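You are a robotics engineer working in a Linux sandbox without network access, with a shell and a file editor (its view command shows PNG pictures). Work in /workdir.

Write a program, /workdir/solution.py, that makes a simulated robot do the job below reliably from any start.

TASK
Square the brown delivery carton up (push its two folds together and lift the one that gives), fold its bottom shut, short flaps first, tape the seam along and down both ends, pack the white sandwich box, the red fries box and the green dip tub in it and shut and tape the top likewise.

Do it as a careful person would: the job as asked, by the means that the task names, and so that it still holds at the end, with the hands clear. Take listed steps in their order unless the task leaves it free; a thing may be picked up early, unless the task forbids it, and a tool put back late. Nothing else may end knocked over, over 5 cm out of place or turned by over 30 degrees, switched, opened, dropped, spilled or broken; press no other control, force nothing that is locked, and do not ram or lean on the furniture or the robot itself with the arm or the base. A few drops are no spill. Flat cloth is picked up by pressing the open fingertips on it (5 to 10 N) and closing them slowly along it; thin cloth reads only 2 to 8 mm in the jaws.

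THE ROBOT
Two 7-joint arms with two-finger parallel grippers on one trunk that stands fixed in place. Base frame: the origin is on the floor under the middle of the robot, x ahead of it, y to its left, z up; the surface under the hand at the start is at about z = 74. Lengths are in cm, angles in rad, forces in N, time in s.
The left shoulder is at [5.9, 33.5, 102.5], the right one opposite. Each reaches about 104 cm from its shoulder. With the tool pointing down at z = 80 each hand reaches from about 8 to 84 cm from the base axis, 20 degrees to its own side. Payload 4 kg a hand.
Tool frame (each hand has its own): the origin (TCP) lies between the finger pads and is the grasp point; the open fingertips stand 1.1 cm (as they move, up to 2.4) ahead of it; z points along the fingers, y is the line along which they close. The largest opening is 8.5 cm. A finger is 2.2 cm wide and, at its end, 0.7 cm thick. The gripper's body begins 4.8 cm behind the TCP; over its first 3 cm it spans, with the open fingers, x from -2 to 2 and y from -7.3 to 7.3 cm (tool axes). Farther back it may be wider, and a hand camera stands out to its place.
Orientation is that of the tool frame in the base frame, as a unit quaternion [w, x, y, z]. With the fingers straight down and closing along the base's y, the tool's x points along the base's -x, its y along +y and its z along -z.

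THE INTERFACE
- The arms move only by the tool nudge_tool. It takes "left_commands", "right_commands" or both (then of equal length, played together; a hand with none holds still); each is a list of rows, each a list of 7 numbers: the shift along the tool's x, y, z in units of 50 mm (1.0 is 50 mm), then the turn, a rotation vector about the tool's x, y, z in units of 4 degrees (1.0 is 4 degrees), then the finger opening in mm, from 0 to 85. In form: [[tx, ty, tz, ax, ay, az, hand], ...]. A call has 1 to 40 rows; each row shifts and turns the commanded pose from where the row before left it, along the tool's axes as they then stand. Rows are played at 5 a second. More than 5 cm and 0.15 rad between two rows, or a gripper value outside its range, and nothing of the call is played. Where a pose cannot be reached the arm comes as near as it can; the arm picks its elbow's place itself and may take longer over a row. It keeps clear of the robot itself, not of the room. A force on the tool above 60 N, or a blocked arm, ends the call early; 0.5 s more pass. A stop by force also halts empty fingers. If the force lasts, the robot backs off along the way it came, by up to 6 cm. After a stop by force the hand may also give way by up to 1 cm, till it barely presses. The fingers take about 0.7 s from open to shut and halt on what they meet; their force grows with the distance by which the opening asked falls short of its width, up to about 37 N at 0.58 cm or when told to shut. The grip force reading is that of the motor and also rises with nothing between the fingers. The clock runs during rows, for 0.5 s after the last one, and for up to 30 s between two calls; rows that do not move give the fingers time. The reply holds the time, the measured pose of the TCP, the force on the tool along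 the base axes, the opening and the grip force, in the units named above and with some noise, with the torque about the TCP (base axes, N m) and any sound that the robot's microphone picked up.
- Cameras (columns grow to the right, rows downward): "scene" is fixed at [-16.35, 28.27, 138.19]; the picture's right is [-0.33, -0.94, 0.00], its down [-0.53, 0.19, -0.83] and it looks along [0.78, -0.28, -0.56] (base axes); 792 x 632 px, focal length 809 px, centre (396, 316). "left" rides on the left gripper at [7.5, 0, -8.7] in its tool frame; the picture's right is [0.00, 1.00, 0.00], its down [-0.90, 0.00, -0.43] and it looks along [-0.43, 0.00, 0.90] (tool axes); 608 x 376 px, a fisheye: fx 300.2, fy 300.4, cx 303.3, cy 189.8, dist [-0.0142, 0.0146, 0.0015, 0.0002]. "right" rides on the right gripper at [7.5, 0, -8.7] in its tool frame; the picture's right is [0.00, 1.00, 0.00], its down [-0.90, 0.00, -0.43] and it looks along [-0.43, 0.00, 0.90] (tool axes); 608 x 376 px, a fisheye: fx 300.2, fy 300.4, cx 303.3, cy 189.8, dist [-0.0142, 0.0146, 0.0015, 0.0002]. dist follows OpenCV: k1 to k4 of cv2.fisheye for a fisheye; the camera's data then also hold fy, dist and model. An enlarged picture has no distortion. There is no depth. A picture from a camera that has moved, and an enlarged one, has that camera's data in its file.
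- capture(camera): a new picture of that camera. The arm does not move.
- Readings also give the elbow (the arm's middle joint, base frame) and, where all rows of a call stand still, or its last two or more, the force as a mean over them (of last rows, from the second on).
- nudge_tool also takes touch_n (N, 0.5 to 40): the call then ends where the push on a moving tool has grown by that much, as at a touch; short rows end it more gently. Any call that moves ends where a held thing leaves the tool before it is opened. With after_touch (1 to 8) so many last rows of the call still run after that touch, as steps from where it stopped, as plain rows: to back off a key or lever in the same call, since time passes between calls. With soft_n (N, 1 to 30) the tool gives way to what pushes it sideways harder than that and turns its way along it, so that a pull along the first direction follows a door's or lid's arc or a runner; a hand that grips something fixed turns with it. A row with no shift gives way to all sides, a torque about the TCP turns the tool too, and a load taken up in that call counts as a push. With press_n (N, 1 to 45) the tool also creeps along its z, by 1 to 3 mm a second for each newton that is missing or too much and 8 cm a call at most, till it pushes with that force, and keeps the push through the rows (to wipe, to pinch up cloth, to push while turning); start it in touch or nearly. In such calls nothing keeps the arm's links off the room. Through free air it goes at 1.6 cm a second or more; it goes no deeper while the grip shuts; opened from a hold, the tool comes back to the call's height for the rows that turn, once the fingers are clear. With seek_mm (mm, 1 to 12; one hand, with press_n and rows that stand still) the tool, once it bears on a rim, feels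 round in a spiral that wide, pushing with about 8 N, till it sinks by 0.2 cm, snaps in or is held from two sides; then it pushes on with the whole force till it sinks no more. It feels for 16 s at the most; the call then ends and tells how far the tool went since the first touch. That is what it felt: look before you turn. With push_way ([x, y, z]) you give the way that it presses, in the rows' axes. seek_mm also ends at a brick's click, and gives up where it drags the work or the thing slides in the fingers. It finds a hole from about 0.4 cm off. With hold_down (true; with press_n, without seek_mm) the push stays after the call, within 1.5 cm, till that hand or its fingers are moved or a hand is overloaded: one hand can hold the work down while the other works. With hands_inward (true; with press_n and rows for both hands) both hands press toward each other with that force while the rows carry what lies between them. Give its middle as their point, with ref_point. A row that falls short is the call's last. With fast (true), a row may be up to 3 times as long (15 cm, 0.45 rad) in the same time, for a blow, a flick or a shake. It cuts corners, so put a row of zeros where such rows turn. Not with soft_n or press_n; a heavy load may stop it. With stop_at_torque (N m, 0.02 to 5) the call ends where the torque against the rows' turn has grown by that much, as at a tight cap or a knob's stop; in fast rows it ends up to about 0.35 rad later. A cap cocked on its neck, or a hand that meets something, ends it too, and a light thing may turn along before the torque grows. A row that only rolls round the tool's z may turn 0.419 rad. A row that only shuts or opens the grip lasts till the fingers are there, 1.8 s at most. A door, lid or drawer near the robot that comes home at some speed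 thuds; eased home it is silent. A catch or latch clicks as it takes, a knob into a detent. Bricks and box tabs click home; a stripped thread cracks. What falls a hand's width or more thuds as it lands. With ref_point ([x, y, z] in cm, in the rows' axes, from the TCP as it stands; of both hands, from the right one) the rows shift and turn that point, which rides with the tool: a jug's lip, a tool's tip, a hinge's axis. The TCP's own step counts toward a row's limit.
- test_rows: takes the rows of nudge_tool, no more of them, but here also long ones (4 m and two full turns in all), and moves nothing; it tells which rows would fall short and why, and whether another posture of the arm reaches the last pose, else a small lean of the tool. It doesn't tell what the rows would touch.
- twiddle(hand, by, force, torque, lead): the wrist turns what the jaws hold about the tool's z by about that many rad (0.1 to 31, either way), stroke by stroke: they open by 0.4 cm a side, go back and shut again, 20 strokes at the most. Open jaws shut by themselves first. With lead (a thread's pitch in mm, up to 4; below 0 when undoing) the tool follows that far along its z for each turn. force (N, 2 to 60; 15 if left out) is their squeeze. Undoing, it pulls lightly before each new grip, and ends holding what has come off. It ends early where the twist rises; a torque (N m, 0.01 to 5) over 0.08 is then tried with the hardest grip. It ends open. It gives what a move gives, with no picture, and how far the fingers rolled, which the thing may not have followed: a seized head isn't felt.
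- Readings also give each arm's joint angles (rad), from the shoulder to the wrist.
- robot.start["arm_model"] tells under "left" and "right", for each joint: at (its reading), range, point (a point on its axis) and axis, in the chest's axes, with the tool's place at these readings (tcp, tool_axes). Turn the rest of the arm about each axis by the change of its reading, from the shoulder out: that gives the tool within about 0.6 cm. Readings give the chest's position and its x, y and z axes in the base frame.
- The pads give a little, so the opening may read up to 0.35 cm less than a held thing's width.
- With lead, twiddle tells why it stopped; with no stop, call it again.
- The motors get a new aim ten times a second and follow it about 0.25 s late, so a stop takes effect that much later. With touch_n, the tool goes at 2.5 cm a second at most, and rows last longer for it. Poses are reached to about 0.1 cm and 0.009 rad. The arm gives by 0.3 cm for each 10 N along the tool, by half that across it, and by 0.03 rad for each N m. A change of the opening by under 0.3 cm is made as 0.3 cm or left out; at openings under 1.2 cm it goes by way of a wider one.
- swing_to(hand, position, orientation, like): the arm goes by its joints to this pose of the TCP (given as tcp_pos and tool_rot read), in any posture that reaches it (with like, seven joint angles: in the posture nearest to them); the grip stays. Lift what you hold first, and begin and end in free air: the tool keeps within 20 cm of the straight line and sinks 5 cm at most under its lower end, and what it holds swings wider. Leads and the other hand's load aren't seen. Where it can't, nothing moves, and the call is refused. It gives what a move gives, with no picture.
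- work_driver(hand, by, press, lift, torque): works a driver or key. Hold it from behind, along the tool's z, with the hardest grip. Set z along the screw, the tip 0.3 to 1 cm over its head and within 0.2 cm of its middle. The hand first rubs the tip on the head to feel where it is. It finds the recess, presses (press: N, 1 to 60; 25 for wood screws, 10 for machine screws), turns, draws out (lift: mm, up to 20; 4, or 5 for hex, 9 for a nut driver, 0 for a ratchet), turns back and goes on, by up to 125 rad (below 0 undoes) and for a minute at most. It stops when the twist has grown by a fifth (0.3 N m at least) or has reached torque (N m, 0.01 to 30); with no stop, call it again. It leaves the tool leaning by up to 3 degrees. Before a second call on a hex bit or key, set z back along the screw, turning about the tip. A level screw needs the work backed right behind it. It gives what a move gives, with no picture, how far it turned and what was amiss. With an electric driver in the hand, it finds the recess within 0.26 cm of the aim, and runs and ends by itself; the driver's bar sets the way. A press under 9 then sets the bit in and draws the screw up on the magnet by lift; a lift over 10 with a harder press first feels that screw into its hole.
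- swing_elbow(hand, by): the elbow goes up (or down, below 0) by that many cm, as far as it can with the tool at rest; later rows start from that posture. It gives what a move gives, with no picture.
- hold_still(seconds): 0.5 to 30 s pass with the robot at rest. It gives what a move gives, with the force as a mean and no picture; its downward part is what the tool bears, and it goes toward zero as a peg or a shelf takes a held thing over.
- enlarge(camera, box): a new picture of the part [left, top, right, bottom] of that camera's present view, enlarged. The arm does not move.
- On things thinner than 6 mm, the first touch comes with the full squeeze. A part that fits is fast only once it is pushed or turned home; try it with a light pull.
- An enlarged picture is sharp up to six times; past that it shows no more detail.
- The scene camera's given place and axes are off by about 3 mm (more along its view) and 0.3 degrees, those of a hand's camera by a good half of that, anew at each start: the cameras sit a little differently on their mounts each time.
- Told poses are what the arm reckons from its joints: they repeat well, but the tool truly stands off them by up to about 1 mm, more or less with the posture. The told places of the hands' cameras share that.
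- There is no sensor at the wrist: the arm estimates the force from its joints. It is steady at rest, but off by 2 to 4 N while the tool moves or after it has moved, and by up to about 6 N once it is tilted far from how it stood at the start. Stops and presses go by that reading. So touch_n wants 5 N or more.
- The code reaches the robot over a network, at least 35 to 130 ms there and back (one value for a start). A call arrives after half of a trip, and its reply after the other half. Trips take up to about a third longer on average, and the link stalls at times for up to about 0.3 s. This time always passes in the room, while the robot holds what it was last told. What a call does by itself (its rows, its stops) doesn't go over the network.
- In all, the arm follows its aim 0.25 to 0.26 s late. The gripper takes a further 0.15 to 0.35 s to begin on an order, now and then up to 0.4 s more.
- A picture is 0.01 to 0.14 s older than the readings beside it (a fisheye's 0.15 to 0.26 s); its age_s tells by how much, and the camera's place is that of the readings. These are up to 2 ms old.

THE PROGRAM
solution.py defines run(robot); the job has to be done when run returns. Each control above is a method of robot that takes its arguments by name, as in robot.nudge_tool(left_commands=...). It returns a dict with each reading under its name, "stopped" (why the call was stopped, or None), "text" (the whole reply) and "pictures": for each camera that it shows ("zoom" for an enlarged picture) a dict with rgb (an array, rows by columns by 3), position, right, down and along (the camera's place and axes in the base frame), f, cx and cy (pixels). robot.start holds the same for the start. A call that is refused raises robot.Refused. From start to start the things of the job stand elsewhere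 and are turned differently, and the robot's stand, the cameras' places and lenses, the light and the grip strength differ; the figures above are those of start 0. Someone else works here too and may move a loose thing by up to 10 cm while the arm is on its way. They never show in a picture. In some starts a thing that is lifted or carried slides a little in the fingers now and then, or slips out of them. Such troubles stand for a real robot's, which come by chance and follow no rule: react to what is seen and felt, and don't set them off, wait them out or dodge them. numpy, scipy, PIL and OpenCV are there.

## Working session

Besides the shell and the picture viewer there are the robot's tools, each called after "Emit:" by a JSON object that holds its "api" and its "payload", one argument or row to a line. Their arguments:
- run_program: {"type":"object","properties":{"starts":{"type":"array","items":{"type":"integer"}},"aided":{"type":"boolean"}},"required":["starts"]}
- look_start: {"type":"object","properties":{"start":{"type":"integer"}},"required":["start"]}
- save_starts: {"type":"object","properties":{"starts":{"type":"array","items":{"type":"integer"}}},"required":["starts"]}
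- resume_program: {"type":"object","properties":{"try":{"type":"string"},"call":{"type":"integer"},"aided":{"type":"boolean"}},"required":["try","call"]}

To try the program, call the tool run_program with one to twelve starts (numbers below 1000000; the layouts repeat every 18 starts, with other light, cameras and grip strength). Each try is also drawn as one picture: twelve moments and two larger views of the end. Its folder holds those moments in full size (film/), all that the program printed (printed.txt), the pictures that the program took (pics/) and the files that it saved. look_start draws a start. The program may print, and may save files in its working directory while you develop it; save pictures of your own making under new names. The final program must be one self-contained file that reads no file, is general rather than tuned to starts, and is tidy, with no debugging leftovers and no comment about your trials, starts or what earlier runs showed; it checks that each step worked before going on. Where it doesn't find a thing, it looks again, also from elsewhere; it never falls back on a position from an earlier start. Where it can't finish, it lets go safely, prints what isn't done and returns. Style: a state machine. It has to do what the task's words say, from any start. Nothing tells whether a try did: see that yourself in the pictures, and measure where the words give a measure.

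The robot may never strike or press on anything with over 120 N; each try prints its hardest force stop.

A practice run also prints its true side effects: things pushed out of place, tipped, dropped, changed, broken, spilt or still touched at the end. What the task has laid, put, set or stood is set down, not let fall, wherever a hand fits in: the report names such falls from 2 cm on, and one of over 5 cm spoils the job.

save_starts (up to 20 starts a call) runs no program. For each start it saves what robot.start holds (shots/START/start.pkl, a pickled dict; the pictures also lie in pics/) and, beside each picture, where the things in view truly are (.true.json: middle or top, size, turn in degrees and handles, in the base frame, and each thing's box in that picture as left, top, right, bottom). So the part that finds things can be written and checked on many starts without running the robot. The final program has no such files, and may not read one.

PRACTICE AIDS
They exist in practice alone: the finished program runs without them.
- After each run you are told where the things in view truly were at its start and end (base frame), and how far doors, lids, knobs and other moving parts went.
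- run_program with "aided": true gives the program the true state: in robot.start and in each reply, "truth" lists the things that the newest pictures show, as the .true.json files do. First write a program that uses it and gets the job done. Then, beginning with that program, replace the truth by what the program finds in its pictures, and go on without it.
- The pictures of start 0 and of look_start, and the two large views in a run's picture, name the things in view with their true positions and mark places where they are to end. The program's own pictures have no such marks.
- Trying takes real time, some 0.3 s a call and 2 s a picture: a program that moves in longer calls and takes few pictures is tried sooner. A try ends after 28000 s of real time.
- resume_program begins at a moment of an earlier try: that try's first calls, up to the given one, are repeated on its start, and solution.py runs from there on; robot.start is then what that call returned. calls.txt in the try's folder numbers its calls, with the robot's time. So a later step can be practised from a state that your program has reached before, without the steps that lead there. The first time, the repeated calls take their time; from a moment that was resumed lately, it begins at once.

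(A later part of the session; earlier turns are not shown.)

View /workdir/runs/055_start303/film.png

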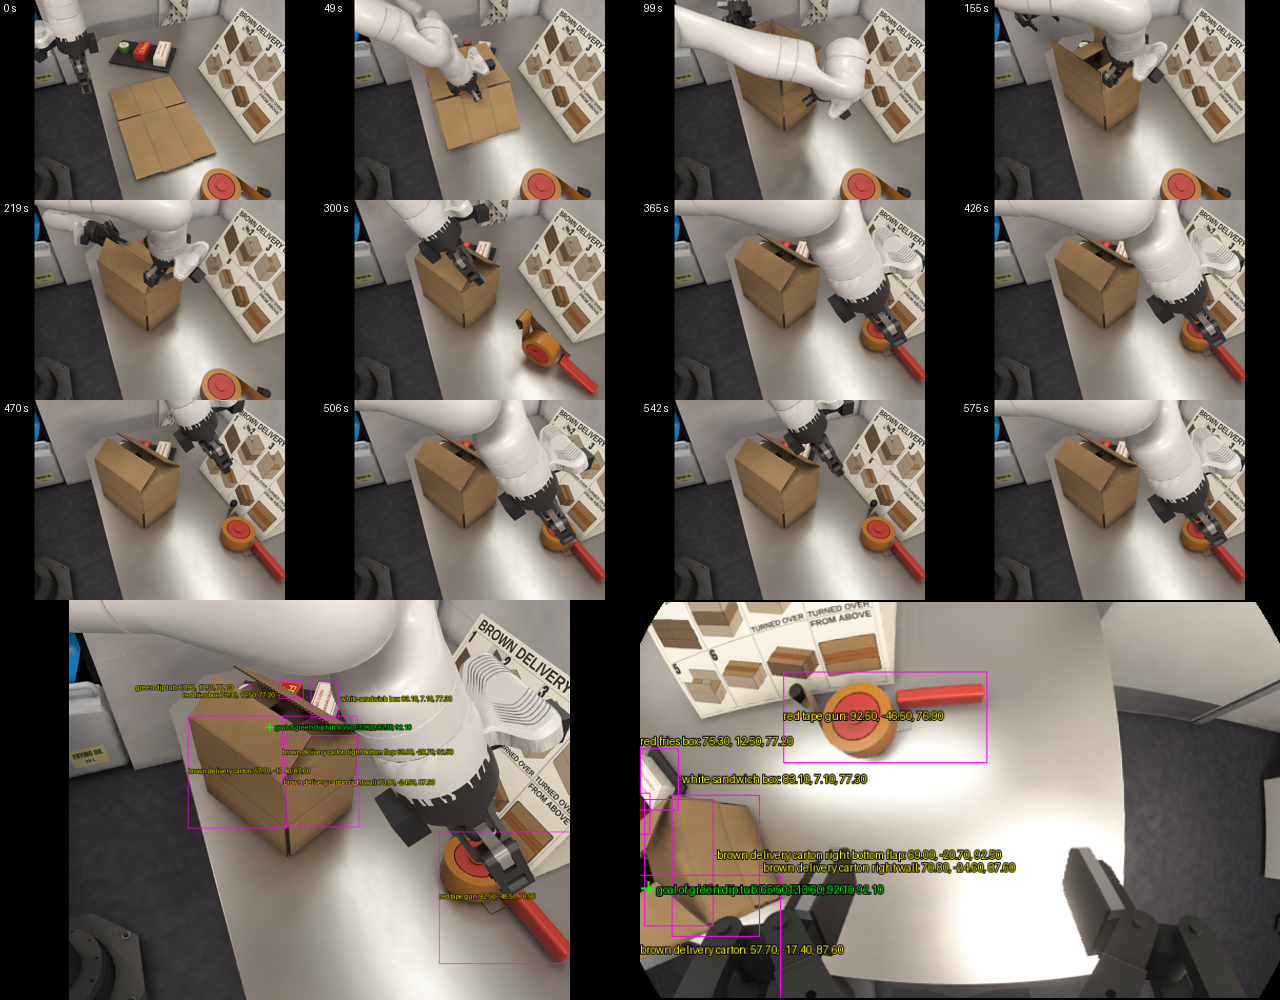

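```bash
cd /workdir && ls src dev | head -120 && cat dev/v0.py && wc -l src/*
```

```text
dev:
dry.py
dry2.py
dry3.py
ed.py
edges.json
exp1.py
exp10.py
exp11.py
exp12.py
exp13.py
exp14.py
exp15.py
exp16.py
exp17.py
exp18.py
exp19.py
exp2.py
exp20.py
exp3.py
exp4.py
exp5.py
exp6.py
exp7.py
exp8.py
exp9.py
hook.py
k1.py
k10.py
k2.py
k3.py
k4.py
k5.py
k6.py
k7.py
k8.py
k9.py
layouts.json
lib.py
p1.py
turns.py
util.py
v0.py
v1.py
v10.py
v11.py
v12.py
v13.py
v14.py
v15.py
v16.py
v17.py
v18.py
v19.py
v1b.py
v2.py
v20.py
v21.py
v22.py
v23.py
v24.py
v25.py
v26.py
v27.py
v28.py
v29.py
v3.py
v30.py
v31.py
v32.py
v33.py
v34.py
v35.py
v36.py
v37.py
v38.py
v39.py
v4.py
v40.py
v41.py
v42.py
v43.py
v44.py
v45.py
v46.py
v47.py
v48.py
v49.py
v5.py
v50.py
v51.py
v52.py
v53.py
v54.py
v6.py
v60.py
v61.py
v62.py
v63.py
v64.py
v65.py
v66.py
v7.py
v8.py
v9.py
x1.py
x2.py
x_fail.py
x_fine.py
x_grip.py

src:
10_geometry.py
20_arms.py
30_eyes.py
40_poses.py
50_job.py
import pickle,json,time,sys,glob
from PIL import Image
np.set_printoptions(precision=2,suppress=True,linewidth=200)
L=json.load(open('dev/layouts.json'))
TN = {SANDWICH: 'white sandwich box', FRIES: 'red fries box', TUB: 'green dip tub', GUN: 'red tape gun', CARTON:'brown delivery carton'}
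class R: pass
ST0=pickle.load(open("shots/0/start.pkl","rb"))
def arms_of(reading,carrying=None):
    r=R(); r.start={**ST0,**reading}; a=Arms(r,None)
    if carrying:
        a.carrying=carrying
        for h,t in carrying.items():
            if t: a.held[h]=gun_grip() if t==GUN else food_grip(t,36 if t==TUB else 5)
    return a
def overlay(v,colour,items=(),raw=False):
    im=v.rgb.copy()
    if not raw:
        m=v.maps[colour]; im[m>.5]=(im[m>.5]*.5+np.array([255,0,255])*.5).astype(np.uint8); z=np.abs(m)<.01; im[z]=(im[z]*.6+np.array([0,0,255])*.4).astype(np.uint8)
    for model,pose,col in items:
        for solids in model.values():
            cv2.drawContours(im,cv2.findContours(v.outline(solids,pose),cv2.RETR_LIST,cv2.CHAIN_APPROX_NONE)[0],-1,col,1)
    return im
def sheet(ims,cols,w,name='tmp/m.png',labels=None):
    h=int(w*.66); W=np.zeros((h*((len(ims)+cols-1)//cols),w*cols,3),np.uint8)
    for k,im in enumerate(ims):
        s=min(w/im.shape[1],h/im.shape[0]); im=cv2.resize(im,None,fx=s,fy=s,interpolation=cv2.INTER_AREA)[:h,:w]
        if labels: cv2.putText(im,str(labels[k]),(3,16),0,.55,(255,255,0),1)
        W[h*(k//cols):h*(k//cols)+im.shape[0],w*(k%cols):w*(k%cols)+im.shape[1]]=im
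    Image.fromarray(W).save(name)
def start_views(s):
    st=pickle.load(open(f'shots/{s}/start.pkl','rb')); a=arms_of(st)
    return [View(st['pictures'][c],a) for c in ('scene','left','right')]

def unplain(v):
    if isinstance(v,tuple) and v and isinstance(v[0],str) and v[0]=='Pose': return Pose(v[1],v[2])
    if isinstance(v,tuple) and v and isinstance(v[0],str) and v[0]=='Shape': return Shape(*v[1:])
    if isinstance(v,list): return [unplain(x) for x in v]
    return v
def load(f):
    r=pickle.load(open(f,'rb'))
    for k in ('guess','shape','shapes','held'):
        if k in r: r[k]=unplain(r[k])
    for p in r['pics'].values(): p['rgb']=cv2.imdecode(p['png'],1)
    return r
class Rb:
    def __init__(s,pics): s.pics=pics
    def capture(s,camera): return {'pictures':s.pics}
def eyes_of(r):
    a=arms_of(r['reading'],r['carrying'])
    if r.get('held'):
        for h,v in zip(HANDS,r['held']):
            if v: a.held[h]=v
    return Eyes(Rb(r['pics']),a)
   163 src/10_geometry.py
   326 src/20_arms.py
   381 src/30_eyes.py
   438 src/40_poses.py
   743 src/50_job.py
  2051 total
```

```bash
cd /workdir && cat src/30_eyes.py
```

```text
# ------------------------------------------------------------------------------ models of the things
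# A model maps a colour to the convex solids that show it; a solid is an array of points on its edges.

def prism(outline, depth, cuts=3):
    """The solid that a polygon sweeps along a vector."""
    ring = np.concatenate([np.linspace(a, b, cuts, endpoint=False) for a, b in zip(outline, np.roll(outline, -1, 0))])
    return np.concatenate([ring, ring + depth])


def block(length, width, low, high, middle=(0, 0)):
    corners = [vec(middle[0] + i * length / 2, middle[1] + j * width / 2, low) for i, j in ((1, 1), (-1, 1), (-1, -1), (1, -1))]
    return prism(np.array(corners), (high - low) * Z)


def drum(*rims):
    """A round solid from pairs of radius and height."""
    return np.array([vec(r * c, r * s, z) for r, z in rims for c, s in map(cos_sin, range(0, 360, 15))])


@lru_cache(None)
def carton_model(shape):
    c, s = cos_sin(shape.shear)
    top = vec(17 * c, 0, 0.4 + 17 * s)
    folds = [vec(-12.2, 0, -8.7), vec(12.2, 0, -8.7), vec(12.2, 0, -8.7) + top, vec(-12.2, 0, -8.7) + top]
    near, far = (shape.near, shape.far) if shape.turns == BOTTOM_UP else (shape.far, shape.near)
    upper = (near, shape.short, far, shape.short)
    ends = {-1: upper if shape.turns <= BOTTOM_UP else (90,) * 4, 1: upper if shape.turns == UPRIGHT else (0,) * 4}
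    panels = []
    for index, (a, b) in enumerate(zip(folds, folds[1:] + folds[:1])):
        along = unit(b - a)
        inward = np.cross(along, Y)
        rim = HALF_WALL * Y
        panels.append(prism(np.array([a - rim, b - rim, b + rim, a + rim]) - 0.2 * inward, 0.4 * inward, 6))
        for end, angles in ends.items():
            c, s = cos_sin(angles[index])
            reach, normal = FLAP * (c * end * Y + s * inward), c * inward - s * end * Y
            p, q = a + end * rim + 0.5 * along, b + end * rim - 0.5 * along
            panels.append(prism(np.array([p, q, q + reach, p + reach]) - 0.2 * normal, 0.4 * normal, 6))
    stance = Pose(MIDDLE[shape.turns] * Z, rot(X, -90 * shape.turns))
    return {'brown': [stance.point(panel) for panel in panels]}


MODELS = {GUN: {'red': [block(13, 2.2, -1.4, 1.4, (-12.5, -2.8))], 'hub': [drum((3.6, 2.5))],
                'warm': [drum((5.4, -2.4), (5.4, 2.4))]},
          SANDWICH: {'print': [np.vstack([block(12.8, 5.0, 4.3, 4.3), block(9, 5.4, 2.4, 2.6)])]},
          FRIES: {'red': [block(10.5, 5.4, 0, 4.0)]},
          TUB: {'green': [drum((2.1, 0), (2.6, 3.4), (2.6, 3.8))]}}
# The tape gun with its loose tape, and how it may come to rest: on its back, or on edge in one of three ways.
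FALLEN = {'red': MODELS[GUN]['red'],
          'warm': MODELS[GUN]['warm'] + [prism(np.array([vec(4.7, 2.6, -2.4), vec(9.5, -6.6, -2.4), vec(10.5, -7.2, -2.4)]), 4.8 * Z)]}
STANCES = [Pose(GUN_HEIGHT * Z, np.eye(3)),
           *(Pose(height * Z, rot(X, -90) @ rot(Z, pitch)) for height, pitch in ((5.4, -21.5), (5.4, 50), (6, 186.4)))]
# The tape gun on its face, from the handle's end: its white back plate hides most of the roll.
FACE_DOWN = {'red': [block(9, 2.2, -1.9, 0.9, (2, 0))], 'warm': [block(5.6, 2.4, 2.4, 2.4, (16.5, -6.3))],
             'bare': [block(11, 4.5, 2.9, 2.9, (14, -1))]}


# ------------------------------------------------------------------------------------------ seeing

def square(size):
    return np.ones((size, size), np.uint8)


def filled(mask, gap=3):
    """The convex hulls of a mask's patches, taken across small gaps."""
    mask = cv2.morphologyEx(mask.astype(np.uint8), cv2.MORPH_CLOSE, square(gap))
    for outline in cv2.findContours(mask, cv2.RETR_EXTERNAL, cv2.CHAIN_APPROX_SIMPLE)[0]:
        cv2.fillConvexPoly(mask, cv2.convexHull(outline), 1)
    return mask > 0


def colour_maps(rgb, scale):
    """For each of the things' colours a map, 1 where it shows and -1 where not; scale is in pixels a cm."""
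    image = cv2.GaussianBlur(rgb.astype(np.float32), (0, 0), 0.8)
    high, low = image.max(2), image.min(2)
    grey = (high - low < 0.24 * high) & (high > 70) & (high < 245)
    cast = np.median(image[grey] / image[grey].mean(1, keepdims=True), 0) if grey.sum() > 2000 else np.ones(3)
    burnt = np.clip((image - 240) / 12, 0, 1).max(2, keepdims=True)
    r, g, b = np.moveaxis(np.log((image + 6) / (cast + burnt * (1 - cast))), 2, 0)
    redness, yellowness = r - g, g - b
    brown = (yellowness > np.where(g > np.log(252), 0.07, 0.17)) & (redness > -0.04) & (redness < 1.1 * yellowness + 0.05)
    red = (redness > 0.3) & (redness > 2 * yellowness)
    green = (redness < -0.15) & (yellowness > 0.12)
    pinkness = (redness - 0.8 * excess(yellowness)).astype(np.float32)
    paper = cv2.dilate(low, square(7)) > 0.5 * np.percentile(low, 85)
    paper &= cv2.dilate(cv2.morphologyEx(filled(red).astype(np.uint8), cv2.MORPH_OPEN, square(int(2 * scale))), square(9)) == 0
    ink = cv2.morphologyEx(excess(pinkness), cv2.MORPH_TOPHAT, square(9)) * paper * high
    strokes = (ink > 5) & (cv2.blur(ink, (int(scale),) * 2) > 1.8)
    masks = {'brown': brown, 'warm': brown | red, 'bare': ~(brown | red), 'red': filled(red), 'hub': filled(red),
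             'green': filled(green), 'print': filled(strokes, int(1.3 * scale) | 1)}
    return {colour: mask.astype(np.float32) * 2 - 1 for colour, mask in masks.items()}


class View:
    """A picture without lens distortion, and for each colour a map: 1 seen, -1 not there, 0 hidden."""

    def __init__(self, picture, arms):
        axes = np.column_stack([picture['right'], picture['down'], picture['along']])
        self.camera = Pose(np.array(picture['position'], float), axes)
        self.rgb, self.f = np.ascontiguousarray(picture['rgb']), picture['f']
        self.centre, self.weight = np.array([picture['cx'], picture['cy']]) - 0.5, 0.4
        masks = colour_maps(self.rgb, np.clip(0.8 * self.f * max(-axes[2, 2], 0.6) / max(self.camera.p[2] - TABLE - 5, 1), 5, 16))
        if picture.get('model') == 'fisheye':
            lens = np.array([[self.f, 0, self.centre[0]], [0, picture['fy'], self.centre[1]], [0, 0, 1]])
            self.f, self.centre, self.weight = 260, np.array([400.0, 240.0]), 1.0
            plain = np.array([[260, 0, 400], [0, 260, 240], [0, 0, 1.0]])
            maps = cv2.fisheye.initUndistortRectifyMap(lens, np.array(picture['dist'], float), np.eye(3), plain, (800, 480), cv2.CV_32FC1)
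            self.rgb = cv2.remap(self.rgb, *maps, cv2.INTER_LINEAR)
            masks = {colour: cv2.remap(mask, *maps, cv2.INTER_LINEAR) for colour, mask in masks.items()}
        self.size = self.rgb.shape[:2]
        self.shade = np.log(cv2.GaussianBlur(self.rgb.max(2).astype(np.float32), (0, 0), 1) + 8)
        self.shade -= np.percentile(self.shade, 75)
        self.robot = self._balls(np.vstack([arms.balls(hand) for hand in HANDS]))
        held = self._balls(np.vstack([placed(arms.load(hand), arms.pose(hand)) for hand in HANDS]))
        self.maps = {colour: np.where(held | self.robot & (mask < 0), 0, mask) for colour, mask in masks.items()}

    def project(self, points):
        """Pixels and depths."""
        local = self.camera.local(points)
        return self.centre + self.f * local[..., :2] / np.maximum(local[..., 2:], 0.1), local[..., 2]

    def sample(self, image, points):
        pixels = self.project(points)[0].astype(np.float32)
        values = cv2.remap(image, pixels.reshape(-1, *pixels.shape[-2:]), None, cv2.INTER_LINEAR)
        return values.reshape(pixels.shape[:-1] + image.shape[2:])

    def tint(self, points):
        """How much more red than green and than blue there is at the points."""
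        colours = self.sample(np.log(cv2.GaussianBlur(self.rgb.astype(np.float32), (0, 0), 2) + 6), points)
        return colours[..., :1] - colours[..., 1:]

    def outline(self, solids, pose):
        mask = np.zeros(self.size, np.uint8)
        for solid in solids:
            pixels, depth = self.project(pose.point(solid))
            if np.count_nonzero(depth > 1.5) > 2:
                cv2.fillConvexPoly(mask, cv2.convexHull((16 * pixels[depth > 1.5]).astype(np.int32)), 1, shift=4)
        return mask

    def score(self, model, pose):
        return self.weight * sum(cv2.sumElems(cv2.copyTo(self.maps[colour], self.outline(solids, pose)))[0]
                                 for colour, solids in model.items())

    def _balls(self, balls):
        mask = np.zeros(self.size, np.uint8)
        shell = np.array([unit(vec(*p)) for p in product((-1, 0, 1), repeat=3) if any(p)])
        for centre, radius in zip(balls[:, :3], balls[:, 3]):
            if self.camera.local(centre)[2] > 2 * radius or np.linalg.norm(centre - self.camera.p) > 16:
                mask |= self.outline([1.08 * radius * shell], Pose(centre, np.eye(3)))
        return mask > 0


def refine(views, model, pose, step=2.0, finest=0.06):
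    """Slide and turn a model on the table till it covers the most of its colours."""
    def score(trial):
        return sum(view.score(model, trial) for view in views)

    radius = max(np.hypot(solid[:, 0], solid[:, 1]).max() for solids in model.values() for solid in solids)
    moves = sorted((m for m in product((-1, 0, 1), repeat=3) if 0 < np.abs(m).sum() < 3), key=lambda m: (np.abs(m).sum(), abs(m[2])))
    start, best = pose, score(pose)
    for _ in range(200):
        for x, y, turn in moves:
            trial = pose @ Pose(vec(x, y, 0) * step, rot(Z, 80 * turn * step / radius))
            value = score(trial)
            if value > best and np.linalg.norm(trial.p - start.p) < 12:
                best, pose = value, trial
                break
        else:
            step /= 2
            if step < finest:
                break
    return pose, best


def agreement(views, model, pose):
    """Share of the model's outline that has its colours, share of the rim round it that has not, pixels seen."""
    totals = np.zeros((len(model), 4))
    for view, (index, (colour, solids)) in product(views, enumerate(model.items())):
        inner, evidence = view.outline(solids, pose), view.maps[colour]
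        rim = cv2.dilate(inner, square(15)) > cv2.dilate(inner, square(7))
        totals[index] += [view.weight * np.count_nonzero(sign * evidence[part] > 0.1) for part in (inner > 0, rim) for sign in (1, -1)]
    hits, misses, spilt, clear = totals.T
    return (hits / (hits + misses + 1)).min(), clear[0] / (spilt[0] + clear[0] + 1), hits[0]


def search(views, model, middle, radius, yaws, spacing, keep=6):
    """The best few places on a grid round the middle, judged by points inside the model."""
    span = np.arange(-radius, radius + 0.01, spacing)
    grid = middle + np.stack(np.meshgrid(span, span, [0.0]), -1)[:, :, 0]
    rng = np.random.default_rng(0)
    points = {colour: np.concatenate([rng.dirichlet(np.full(len(solid), 2 / len(solid)), 36 // len(solids) + 1) @ solid for solid in solids])
              for colour, solids in model.items()}
    colour, inner = next(iter(points.items()))
    near = np.max([view.sample(view.maps[colour], grid + inner[:, 2].mean() * Z) for view in views], 0)
    places = grid[cv2.dilate(near, square(5)) > 0][:30000]
    if not len(places):
        return []
    scores = np.array([sum(view.sample(view.maps[colour], places[:, None] + inner @ rot(Z, yaw).T).sum(1)
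                           for view in views for colour, inner in points.items()) for yaw in yaws])
    found = []
    while len(found) < keep and np.isfinite(scores.max()):
        turn, index = np.unravel_index(scores.argmax(), scores.shape)
        found.append(Pose(places[index], rot(Z, yaws[turn])))
        scores[:, np.linalg.norm(places - places[index], axis=1) < 5] = -np.inf
    return found


def best_fit(views, model, starts):
    """The fit from any of the starting places that the pictures bear out best."""
    def merit(pose):
        inner, rim, pixels = agreement(views, model, pose)
        return (inner + rim) * min(1, pixels / 150) + 0.03 * np.log(pixels + 1)

    pose = max((refine(views, model, start, 1.0, 0.3)[0] for start in starts), key=merit)
    return refine(views, model, pose, 0.4)[0]


def pale_oblongs(views, grid, length, width):
    """For each point of a grid: how plain the edges and the print of a pale, even oblong round it are. Sizes are in steps."""
    shades = np.array([view.sample(view.shade, grid) for view in views])
    bare, brown, ink = (np.array([view.sample(view.maps[colour], grid) for view in views]) for colour in ('bare', 'brown', 'print'))
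    behind_card = np.array([cv2.dilate(cv2.erode(patches, square(9)), square(7)) for patches in brown]) >= 0
    shown = ((np.abs(bare) > 0.99) & ~behind_card).astype(np.float32)

    def mean(values, size, witnesses=1):
        return cv2.blur((values * shown).sum(0), size) / np.maximum(cv2.blur(shown.sum(0), size), witnesses)

    edges, slopes = [], np.gradient(shades, axis=(1, 2))
    for axis, strip, half in ((0, (length - 8, 1), width // 2), (1, (1, width - 6), length // 2)):
        steps = np.abs([cv2.blur(slope, tuple(np.minimum(strip, 16))) for slope in slopes[axis]])
        sharp = steps - np.minimum(np.roll(steps, 3, axis + 1), np.roll(steps, -3, axis + 1))
        edges += [np.roll(mean(np.clip(sharp / 0.02, 0, 0.85) + np.clip(sharp / 0.4, 0, 0.25), strip), side * half, axis) for side in (-1, 1)]
    flaws = (bare < 0) | (shades < -0.4) | (np.hypot(*slopes) > np.where(ink > 0, 0.09, 0.03))
    return (np.min(edges, 0) + np.mean(edges, 0)) / 2 - mean(flaws, (length - 6, width - 6)) + 0.4 * mean(ink > 0, (length - 20, 3), 2)


class Eyes:
    """Finds the things in the three cameras' pictures."""

    def __init__(self, robot, arms):
        self.robot, self.arms = robot, arms
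        self.views, self.taken = {}, None

    def look(self):
        """The views of the moment. A camera behind the tape gun shows nothing else."""
        if self.taken is not self.arms.reading:
            self.views, self.taken = {}, self.arms.reading
        cameras = [name for name in ('scene', *HANDS) if self.arms.carrying.get(name) != GUN]
        for name in cameras:
            if name not in self.views:
                self.views[name] = View(self.robot.capture(camera=name)['pictures'][name], self.arms)
        return [self.views[name] for name in cameras]

    def find(self, model, middle, radius, yaws, spacing, guess=None, least=0.68, fewest=150):
        """Where a model fits in all pictures or at least in one, or None; a guess that fits well saves the search."""
        views = self.look()
        if guess:
            pose = best_fit(views, model, [guess])
            inner, rim, pixels = agreement(views, model, pose)
            if inner > 0.85 and rim > 0.8 and pixels > 1000:
                return pose
        starts = search(views, model, middle, radius, yaws, spacing) + [guess] * bool(guess)
        if starts:
            pose = best_fit(views, model, starts)
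            for witnesses in (views, *([view] for view in views)):
                inner, rim, pixels = agreement(witnesses, model, pose)
                if inner > least and rim > 0.65 and pixels > fewest:
                    return pose
        return None

    def survey(self):
        """All the things that are in view."""
        middle, found = vec(65, -10, TABLE), {}
        found[CARTON] = self.find(carton_model(Shape(LYING, FLAT)), middle, 45, np.arange(-150, 10, 10), 2.5)
        found[GUN] = self.find(MODELS[GUN], middle + GUN_HEIGHT * Z, 70, np.arange(-80, 120, 10), 1.2)
        found[FRIES] = self.find(MODELS[FRIES], middle + BOARD * Z, 70, np.arange(0, 180, 20), 1.2)
        if found[FRIES]:
            found[TUB] = self.find(MODELS[TUB], found[FRIES].p, 20, [0], 1.2)
            found[SANDWICH] = self.find(MODELS[SANDWICH], found[FRIES].p, 16, np.arange(0, 180, 20), 1.2)
        return {name: pose for name, pose in found.items() if pose}

    def table_edge(self, flat):
        """The table's near edge, as a pose whose y leads onto the table."""
        views = self.look()
        depths = np.arange(-32, -9, 0.25)
        strip = np.stack(np.meshgrid(np.arange(-40.0, 40), depths, [0.0]), -1)[:, :, 0]
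        options = []
        for turn in range(-24, 25):
            frame, steps = flat @ Pose(0 * X, rot(Z, turn)), 0
            for view in views:
                seen = np.abs(view.sample(view.maps['brown'], frame.point(strip))) > 0.99
                values = view.sample(view.shade, frame.point(strip))
                steps = steps + (np.clip(values[6:] - values[:-6], -0.4, 0.6) * seen[6:] * seen[:-6]).sum(1)
            steps = np.convolve(steps, np.ones(5), 'same')
            options.append((steps.max(), frame @ Pose(depths[steps.argmax() + 3] * Y, np.eye(3))))
        return max(options, key=lambda option: option[0])[1]

    def carton(self, guess, shape):
        return self.find(carton_model(shape), guess.p, 14, guess.yaw + np.arange(-30, 31, 10), 2.0, guess)

    def likeliest(self, box, shapes):
        views = self.look()
        fits = {shape: refine(views, carton_model(shape), box, 2.0, 0.1) for shape in shapes}
        shape = max(shapes, key=lambda shape: fits[shape][1])
        return shape, fits[shape][0]

    def taped(self, box, deck):
        """Whether a strip that is more orange than the card runs along the seam and down both ends."""
        stations = [(-HALF_LENGTH, -3), (-HALF_LENGTH, -1.5), *((x, 0) for x in range(-10, 11, 4)), (HALF_LENGTH, -1.5), (HALF_LENGTH, -3)]
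        points = np.array([[vec(x, y, deck + z) for y in (-1.2, 1.2, -4.5, 4.5)] for x, z in stations])
        seen = np.zeros(len(stations), bool)
        for view, side in zip(self.look()[1:], (-1, 1)):
            tints = view.tint(box.point(points))
            contrast = tints[:, :2].mean(1) - tints[:, 2:].mean(1)
            seen |= (side * points[:, 0, 0] > -HALF_LENGTH) & (contrast > (0.04, 0.1)).any(1)
        return seen.all()

    def stance(self, box, before):
        """The shape and place of the taped carton after a turn that may have failed or have let it roll aside."""
        views, options = self.look(), []
        for shape in (before, *map(Shape, range(before.turns + 1, UPRIGHT + 1))):
            place = max((box.moved(shift * box.R[:, 1]) for shift in np.linspace(-6, 6, 49)),
                        key=lambda place: sum(view.score(carton_model(shape), place) for view in views))
            options.append((self.tails(place, shape.turns) + 0.25 * (shape == before), shape, place))
        return max(options, key=lambda option: option[0])[1:]

    def tails(self, box, turns):
        """How plainly the ends of the bottom's tape show where they are after so many quarter turns."""
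        stance, plainness = box @ Pose(MIDDLE[turns] * Z, rot(X, -90 * turns)), 0
        for view, side in zip(self.look()[1:], (-1, 1)):
            points = stance.point([[vec(side * HALF_LENGTH, y, z) for y in (-4.5, -3.5, -2.5) for z in across]
                                   for across in ((-1.5, -0.5, 0.5, 1.5), (-5.5, -4, 4, 5.5))])
            tints, seen = view.tint(points).sum(2), view.sample(view.maps['brown'], points) > 0.5
            if seen.sum(1).min() > 2:
                plainness += np.median(tints[0, seen[0]]) - np.median(tints[1, seen[1]])
        return plainness

    def gun(self, guess):
        return self.find(MODELS[GUN], guess.p, 30, np.arange(0, 360, 10), 1.0, guess._replace(R=rot(Z, guess.yaw)))

    def nose_offset(self, gun):
        """How far aside, along the roll's axis, the left camera sees the tape on the nose of the held gun."""
        across = np.linspace(-8, 8, 161)
        tints = self.look()[1].tint(gun.point([[vec(x, ROLLER[1], z) for z in across] for x in (5, 7, 9)])).sum(2).mean(0)
        return across[np.convolve(tints - np.median(tints), np.ones(49), 'same').argmax()]

    def fallen_gun(self, guess):
        """The gun in the stance that fits best, or else on its face."""
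        best, seen = 0, None
        for stance in STANCES:
            model = {colour: [stance.point(solid) for solid in solids] for colour, solids in FALLEN.items()}
            place = self.find(model, vec(*guess.p[:2], TABLE), 30, np.arange(0, 360, 10), 1.0, least=0.55)
            if place:
                gun, hub = place @ stance, {'hub': MODELS[GUN]['hub']}
                score = sum(view.score(model, place) + (gun.local(view.camera.p)[2] > 3) * view.score(hub, gun) for view in self.look())
                if score / (20 + place.gap(guess)[0]) > best:
                    best, seen = score / (20 + place.gap(guess)[0]), gun
        return seen or self.overturned_gun(guess)

    def overturned_gun(self, guess):
        seen = self.find(FACE_DOWN, guess.p, 30, np.arange(0, 360, 10), 1.0)
        return seen and seen @ Pose(0 * X, rot(X, 180)) @ Pose(-GUN_END, np.eye(3))

    def food(self, name, guess):
        if name == TUB:
            seen = self.find(MODELS[TUB], guess.p, 40, [0], 1.0, guess)
            return seen and seen._replace(R=guess.R)
        seen = self.find(MODELS[name], guess.p, 22, guess.yaw + np.arange(-90, 90, 15), 1.0, guess, fewest=600 if name == SANDWICH else 150)
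        return self.tumbled_sandwich(guess) if name == SANDWICH and not seen else seen

    def tumbled_sandwich(self, guess):
        """The sandwich box with any long side up, by the four edges of that side."""
        views, (length, *sides), span = self.look(), SIZE[SANDWICH], np.arange(-120, 120) / 4
        grid = np.stack(np.meshgrid(span, span, [0.0]), -1)[:, :, 0]
        best, seen, distance = 0.53, None, np.linalg.norm(grid, axis=2)
        for (width, height), turn in product((sides, sides[::-1]), range(-90, 90, 3)):
            frame = Pose(guess.p, rot(Z, guess.yaw + turn))
            scores = pale_oblongs(views, frame.point(grid + height * Z), round(4 * length), round(4 * width)) * (distance < 23) - distance / 180
            if scores.max() > best:
                best, seen = scores.max(), frame._replace(p=frame.point(grid.reshape(-1, 3)[scores.argmax()]))
        return seen
```

```bash
cd /workdir && cat src/50_job.py | sed -n 1,400p
```

```text
# --------------------------------------------------------------------------------------------- job

class Roller:
    """The tape gun's roller on one face of the carton. A spot is its x, the gun's lean and its height over the top."""

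    def __init__(self, job, spot, push):
        self.job, self.spot, self.push = job, spot, push
        self.force, self.moment, self.width = job.arms.force('right'), job.arms.moment('right'), job.arms.width('right')
        self.land()

    def load(self):
        return (self.force - self.job.arms.force('right')) @ self.job.box.R @ self.push

    def leverage(self):
        """The moment with which the load twists the handle in the fingers, in N m."""
        return abs((self.moment - self.job.arms.moment('right')) @ self.job.box.R[:, 1])

    def overloaded(self):
        """Whether the roller bears hard, or the handle begins to pry the fingers open."""
        return self.load() > 14 or self.job.arms.width('right') > self.width + 0.06

    def land(self):
        """Go on toward the card till tape is heard to come off, or the roller bears on it."""
        for _ in range(14):
            self.job.lead(step=0.5, hold=2, right=self.job.roller(self.spot))
            if self.load() > 8 or self.leverage() > 0.8 or self.overloaded():
                return
            self.spot = self.spot + 0.25 * self.push
            if 'rip' in self.job.arms.heard:
                return
        raise Trouble('the roller does not meet the carton')

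    def roll(self, *strokes):
        """Roll on by strokes, pressing just so hard that tape comes off in each."""
        for stroke in strokes:
            self.job.lead(step=0.6, hold=2, right=self.job.roller(self.spot, self.spot + stroke))
            self.spot = self.spot + stroke
            if self.overloaded():
                self.spot = self.spot - 0.2 * self.push
            elif 'rip' not in self.job.arms.heard:
                self.spot = self.spot + 0.25 * self.push
                self.land()

    def lift(self, *offsets, to):
        """Leave the face and go round the corner."""
        self.job.lead(step=0.7, turn=5, hold=2, right=self.job.roller(*(self.spot + offset for offset in offsets), to))


class Job:
    """The state machine. Each state does one step, checks it and returns the next state."""

    ATTEMPTS, STEPS = 5, 100     # at the most: of one step, and in all
    COURSE = [(23, -10, -TAIL), (13, -32, -TAIL), (11, 8, 1), (-12, 28, 1), (-13, 58, -TAIL)]     # of the roller, in short

    def __init__(self, robot):
        self.robot = robot
        self.arms = Arms(robot, self.clearance)
        self.eyes = Eyes(robot, self.arms)
        self.box, self.shape = None, Shape(LYING, shear=FLAT)
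        self.bench = self.work = self.gun = self.gun_home = self.interrupted = None
        self.food, self.packed = {}, {}     # places outside the carton and in it
        self.rolled, self.taped = False, set()
        self.setbacks = Counter()

    def run(self, state):
        for step in count():
            if not state:
                return
            if step == self.STEPS:
                state = self.give_up
            try:
                state = state()
            except (Trouble, self.robot.Refused) as trouble:
                print(f'{state.__name__}: {trouble}')
                state = self.recover(state, trouble)

    def recover(self, state, trouble):
        """Get clear of everything; then try the step again, or give up."""
        step = state.__name__, self.shape.turns, len(self.food)
        self.setbacks[step] += 1
        if isinstance(trouble, Slip) and trouble.thing == GUN:
            self.gun = Pose.on_table(*trouble.place.p[:2], self.gun.yaw, GUN_HEIGHT)
        elif isinstance(trouble, Slip):
            self.food[trouble.thing] = Pose.on_table(*trouble.place.p[:2], trouble.place.yaw)
        try:
            self.back_off()
        except (Trouble, self.robot.Refused) as more:
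            print(f'back_off: {more}')
        if state == self.give_up:
            return None
        if self.setbacks[step] >= self.ATTEMPTS:
            return self.give_up
        if state in (self.fetch_gun, self.tape, self.return_gun, self.lift_gun, self.push_gun, self.slide_gun, self.overturn_gun):
            return self.return_gun if self.arms.carrying['right'] else self.locate_gun
        if state in (self.check_square, self.draw_in, self.turn) and self.shape.turns == LYING:
            return self.square if state == self.check_square else self.check_square
        if state in (self.turn, self.fold_short, self.fold_long):
            self.interrupted = state
            return self.locate_carton
        if state == self.inspect:
            return self.inspect if self.rolled else self.fetch_gun
        if state in (self.pack, self.put_in, self.pass_on, self.slide_food):
            return self.pack if any(self.arms.carrying.values()) else self.locate_food
        return state

    # ------------------------------------------------------------------------------------- helpers

    @property
    def deck(self):
        return MIDDLE[self.shape.turns] + 5.3

    def room(self, points):
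        """How far points are from the carton and from the leaflet."""
        corners = np.vstack(carton_model(self.shape)['brown'])
        beyond = np.abs(self.box.local(points) - (corners.max(0) + corners.min(0)) / 2) - np.ptp(corners, axis=0) / 2
        carton = np.linalg.norm(excess(beyond), axis=1) + np.minimum(beyond.max(1), 0)
        return np.minimum(carton, self.bench.leaflet(points))

    def clearance(self, points):
        """The same, and from what lies low on the table, hangs high over it or stands at its far side."""
        height = points[:, 2] - TABLE
        if not self.bench:
            return np.minimum(height - 27, 64 - height)
        depth = self.bench.edge.local(points)[:, 1]
        return np.minimum.reduce([self.room(points), height - 5, 78 - height, np.maximum(44 - depth, 64 - height), 58 - depth])

    def lead(self, **order):
        """Arms.move with the ways given in the carton's axes."""
        for hand in set(HANDS) & set(order):
            order[hand] = [self.box @ pose for pose in listed(order[hand])]
        return self.arms.move(**order)

    def rise(self, *hands, height):
        """Lift hands that are lower to that height over the table."""
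        aims = {hand: self.arms.aim[hand] for hand in hands if self.arms.aim[hand].p[2] < TABLE + height}
        if aims:
            self.arms.move(**{hand: [within_reach(hand, aim.moved(share * (TABLE + height - aim.p[2]) * Z), REACH - 1)
                                     for share in (0.5, 1)] for hand, aim in aims.items()})

    def back_off(self):
        arms = self.arms
        arms.settle(*HANDS)
        if self.gun_upright():
            self.rise('right', height=self.deck + 23)
            self.lead(right=self.roller((20, 0, 5)))
        for hand in HANDS:
            if not arms.carrying[hand] and arms.aim[hand].p[2] < TABLE + self.deck + 13:
                arms.set_fingers(hand, min(85, 10 * arms.width(hand) + 10))
                arms.move(step=1, **{hand: within_reach(hand, arms.aim[hand].moved(Z - 5 * arms.aim[hand].R[:, 2]), REACH)})
        self.rise(*(hand for hand in HANDS if arms.carrying[hand] != GUN), height=self.deck + 14)

    def close_in(self, name, place, find, ways, near=2.0):
        """Go to the start of the ways that suit a thing's place and look, till it is seen in that place."""
        for attempt in range(6):
            hovering = {hand: [within_reach(hand, way[0], REACH), *way[1:]] for hand, way in ways(place).items()}
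            self.arms.travel(**hovering)
            seen = find(place)
            if seen and place.gap(seen)[0] < near and place.gap(seen)[1] < 4 * near:
                return seen
            place = seen or self.look_around(name, place, find, list(hovering))
            if name == CARTON:
                self.box = place
        raise Trouble(f'the {name} does not stay in one place')

    def look_around(self, name, place, find, hands):
        """Look for a thing again from higher up and from other sides."""
        for offset in (vec(-8, 0, 0), vec(-4, 9, 0), vec(-4, -9, 0), vec(18, 6, 0), vec(14, -18, 0)):
            self.arms.travel(**{hand: overlooking(hand, place.p + offset - 16 * SIDE[hand] * (len(hands) - 1) * Y) for hand in hands})
            seen = find(place)
            if seen:
                return seen
        raise Trouble(f'the {name} is not to be seen')

    def slide(self, name, place, hands, handy):
        """Slide a thing by a fingertip on its top, the shortest free way to a place that is handy."""
        balls = placed(thing_balls(name), place)
        height, behind, press = (2.6, 2.7, 0.35) if name == GUN else (SIZE[name][2], 1, 0.15)     # behind the knob on the gun's hub

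        def gap(shift):
            points = balls[:, :3] + shift
            gaps = [self.room(points), np.abs(self.bench.off_board(points)),
                    *(outside(other.local(points), SIZE[n][0] / 2, SIZE[n][1] / 2) for n, other in self.food.items() if n != name)]
            if name != GUN:
                gaps.append(outside(self.gun.local(points) + 4 * X, 15, 7))
            return min(np.min(gaps - balls[:, 3]), self.bench.edge.local(place.p + shift)[1] - 8)

        for length, angle in product((3, 6, 10, 15, 21), range(0, 360, 20)):
            shift = length * rot(Z, angle) @ X
            if min(gap(share * shift) for share in np.linspace(0.1, 1, 7)) > min(gap(0 * X), 0) - 0.2:
                top = place.p + height * Z - behind * unit(shift)
                ways = {hand: way for hand in hands if (way := sliding(hand, top, shift, self.room))}
                if ways and handy(place.moved(shift - unit(shift))):
                    break
        else:
            raise Trouble(f'the {name} lies where no hand gets at it')
        arms, hand = self.arms, min(ways, key=lambda hand: ways[hand][0].R[2, 2])
        self.stand_by(hand)
        arms.travel(**{hand: ways[hand]})
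        if not arms.move(step=0.3, touch=6, **{hand: ways[hand][1].moved(-2 * Z)}):
            raise Trouble(f'the fingertip misses the {name}')
        pressed = arms.aim[hand].moved(-press * Z)
        arms.move(step=0.6, hold=1, **{hand: [pressed, pressed.moved(shift), pressed.moved(shift + 3 * Z)]})
        self.rise(hand, height=18)
        return place.moved(shift)

    def stand_by(self, hand):
        """Take the other hand out of this one's way."""
        if hand == 'right':
            self.arms.travel(left=parked('left'))
        else:
            self.arms.travel(right=within_reach('right', self.box @ watching('right', self.deck)))

    def find_carton(self, near=2.0, **ways):
        """Go to the start of ways given in the carton's axes and see where it stands."""
        self.box = self.close_in(CARTON, self.box, lambda guess: self.eyes.carton(guess, self.shape),
                                 lambda box: {hand: [box @ pose for pose in listed(way)] for hand, way in ways.items()}, near)

    def watch(self):
        """Turn both hands' cameras on the carton."""
        self.arms.travel(**{hand: within_reach(hand, self.box @ watching(hand, self.deck)) for hand in HANDS})

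    def looks_like(self, *shapes):
        """Take on the likeliest of the shapes and tell if it is the first."""
        self.shape, self.box = self.eyes.likeliest(self.box, shapes)
        return self.shape == shapes[0]

    # ------------------------------------------------------------------------- finding and squaring

    def survey(self):
        found = self.eyes.survey()
        for places in ([(55, 22), (72, -40)], [(62, 10), (60, -52)], [(45, 34), (62, -18)], None):
            missing = [name for name in (CARTON, GUN, *SIZE) if name not in found]
            if not missing:
                break
            if places is None:
                raise Trouble('not found: ' + ', '.join(missing))
            self.arms.travel(**{hand: overlooking(hand, place) for hand, place in zip(HANDS, places)})
            found = {**found, **self.eyes.survey()}
        self.box, self.gun = found.pop(CARTON), found.pop(GUN)
        self.food = {name: found[name] for name in SIZE}
        self.bench = Bench(self.box, self.eyes.table_edge(self.box), self.gun, self.food)
        return self.square

    def make_room(self):
        """Slide the flat to the right, for the left hand to fit in between it and the food."""
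        tip = at_fold(-1, -10, 2.5, 12)
        self.stand_by('left')
        self.find_carton(left=[tip.moved(8 * Z), tip])
        before = self.box
        self.lead(step=1.5, left=tip)
        self.lead(step=0.2, touch=7, left=tip.moved(-2.4 * Z))
        self.arms.shift(step=0.5, left=3.5 * before.R[:, 0])
        self.find_carton(near=5, left=tip.moved(vec(2, 0, 8)))
        if before.local(self.box.p)[0] < 1:
            raise Trouble('the flat does not slide')
        return self.square

    def square(self):
        """Push the folds together, lift the right one, and work the creases till the walls stay square."""
        arms = self.arms
        self.looks_like(*(Shape(LYING, shear) for shear in (FLAT, 15, 30, 45, 60, 75, 90)))
        start = self.shape.shear
        if crowded(self.box, self.food):
            return self.make_room

        def slid(flat, angle):
            """The carton's place at an angle of its walls: it slides away from the food as they rise."""
            return flat.moved(np.interp(angle, [max(start, 25), 120], [0, self.bench.squaring_shift(flat, self.food)]) * flat.R[:, 0])

        def hands(flat, angles, gap=0.0, height=0.0):
            (lean, low), high = fold_posture(flat), wall_tilt(slid(flat, 135))
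            ways = {'left': [], 'right': []}
            for angle in angles:
                tips = (at_folds(angle, lean, np.interp(angle, [30, 90], [low, high]), gap) if angle <= 90 else
                        at_walls(angle, high, np.interp(angle, [90, 105, 135], [17, 16.6, 15.8])))
                for hand, tip in zip(HANDS, tips):
                    ways[hand].append(slid(flat, angle) @ tip.moved(height * Z))
            return ways

        def ahead(flat):
            hovers, ways = hands(flat, [start], 1.5, 10), hands(flat, [start, 90, 135])
            return {hand: hovers[hand] + ways[hand] for hand in HANDS}

        flat = self.box = self.close_in(CARTON, self.box, lambda guess: self.eyes.carton(guess, self.shape), ahead)
        arms.move(step=2, **hands(flat, [start], 1.5, 2.5))
        arms.move(step=1.2, hold=1, **hands(flat, [start], 1.5))
        arms.move(step=0.3, **hands(flat, [start]))
        for angles in ((15, 20), (25, 30), (35, 40), (45, 50), range(55, 91, 5), (91, 95, 100, 105), (110, 115, 120), (125, 130, 135)):
            if angles[-1] > start:
                arms.move(step=0.7, **hands(flat, [angle for angle in angles if angle > start]))
                self.box = slid(flat, angles[-1])
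                if arms.squeeze(flat) > 32:
                    raise Trouble('the folds do not give')
        self.shape = Shape(LYING)
        arms.wait(10)
        self.lead(step=1, right=leaning(slid(flat, 135))[::-1])
        return self.check_square

    def check_square(self):
        self.watch()
        if not self.looks_like(*(Shape(LYING, shear) for shear in (90, 60, 30, FLAT))):
            raise Trouble('the carton does not stay square')
        self.work = self.bench.work_place(BOTTOM_UP, self.food)
        return self.draw_in if overreach(self.box) else self.turn

    def draw_in(self):
        """Lean the carton to the end of its hinges and push it to the left, into the right hand's reach."""
        way, goal = leaning(self.box), self.box.moved(-(overreach(self.box) + 3.5) * self.box.R[:, 0])
        self.arms.travel(left=within_reach('left', goal @ watching('left', self.deck)), right=[self.box @ pose for pose in way])
        self.lead(step=1, right=way)
        self.box = goal
        self.lead(step=0.8, right=way[::-1])
        return self.check_square

    # ------------------------------------------------------------------------------------- turning

    def turn(self):
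        """Give the carton a quarter turn away from the robot, on its way to the work place."""
        turns = self.shape.turns
        self.carry(self.box.toward(self.work, 0.5) if turns == BOTTOM_UP else self.work, 90)
        if turns == LYING:
            self.looks_like(Shape(BOTTOM_UP), self.shape)
        else:
            self.shape, self.box = self.eyes.stance(self.box, self.shape)
        if self.shape.turns == turns:
            raise Trouble('the carton has not turned')
        return {BOTTOM_UP: self.fold_short, ON_ITS_SIDE: self.turn, UPRIGHT: self.pack}[self.shape.turns]

    def carry(self, goal, angle):
        """Take the carton between both hands and set it down at the goal, turned by 0 or 90 degrees."""
        turns = self.shape.turns
        heights = MIDDLE[turns], MIDDLE[turns + angle // 90]
        offset = {ON_ITS_SIDE: -2 * Y, UPRIGHT: 2 * Z}.get(turns, 0 * Z)

        def hands(box, *stages):
            """Both ways through stages of share of the way, lift and gap."""
            tilts = [least_tilt(place, lambda tilt: pivot((height + 4) * Z, tilt, 3)) for place, height in zip((box, goal), heights)]
            ways = {'left': [], 'right': []}
            for share, lift, gap in stages:
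                c, s = cos_sin(share * angle)
                middle = (heights[0] * c + heights[1] * s + lift) * Z + rot(X, -share * angle) @ offset
                place = box.toward(goal, share)
                ways['left'].append(place @ turner(middle, 15 + angle * (0.5 - share), gap))
                ways['right'].append(place @ pivot(middle, tilts[0] + share * (tilts[1] - tilts[0]), gap))
            return ways

        def go(*stages, **order):
            self.arms.move(**hands(self.box, *stages), **order)

        known, bite = self.box, 1.2 if self.taped else 0.5
        aloft = [(share, 1.2 if angle else 2, -bite) for share in np.linspace(0, 1, 13)]
        seen = self.close_in(CARTON, known, lambda guess: self.eyes.carton(guess, self.shape),
                             lambda box: hands(box, (0, 4, 5), *aloft[::3], (1, 4, 5)))
        self.box = known.toward(seen, 0.5) if known.gap(seen)[0] < 1.5 and known.gap(seen)[1] < 7 else seen
        go((0, 0, 2), step=2)
        go((0, 0, -bite), step=0.4, hold=3)
        if self.arms.spread(self.box) < 0.2:
            go((0, 0, 4), step=1)
            raise Trouble('the hands do not feel the carton')
        go(*aloft, step=1, turn=4)
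        go((1, 0.1, -bite), step=0.3, hold=2)
        go((1, 0.1, 1), step=0.4)
        go((1, 0.1, 4), (1, 4, 5), step=2, hold=1)
        self.box = goal

    def locate_carton(self):
        """See from a distance where a setback has left the carton; then take the interrupted step up again."""
        def find(guess):
            return self.eyes.carton(guess, self.shape)

        self.watch()
        self.box = find(self.box) or self.look_around(CARTON, self.box, find, HANDS)
        return self.interrupted

    def put_right(self):
        """Carry the carton back to the work place if it has left it. Tells whether it had."""
        distance, angle = self.box.gap(self.work)
        if distance > 4 or angle > 12:
            self.carry(self.work, 0)
            return True
        return False

    # ------------------------------------------------------------------------------------- folding

    def fold_short(self):
        """Press both short flaps in past level, so that they stay nearly flat."""
        deck, deepest = self.deck, 130 if self.shape.turns == BOTTOM_UP else 120

        def flaps(angles, shift=0 * X):
            return {hand: [at_short_flap(SIDE[hand], deck, angle).moved(shift * vec(SIDE[hand], 1, 1)) for angle in angles]
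                    for hand in HANDS}

        hovers = flaps([-20], vec(2, 0, 5))
        self.find_carton(**{hand: hovers[hand] + way for hand, way in flaps([0, 60, deepest]).items()})
        if self.put_right():
            return self.fold_short
        self.lead(step=2, **flaps([-20]))
        self.lead(step=1, **flaps(range(-10, deepest + 1, 10)))
        self.arms.wait(10)
        self.lead(step=1.2, **flaps(range(deepest - 10, 49, -10)))
```

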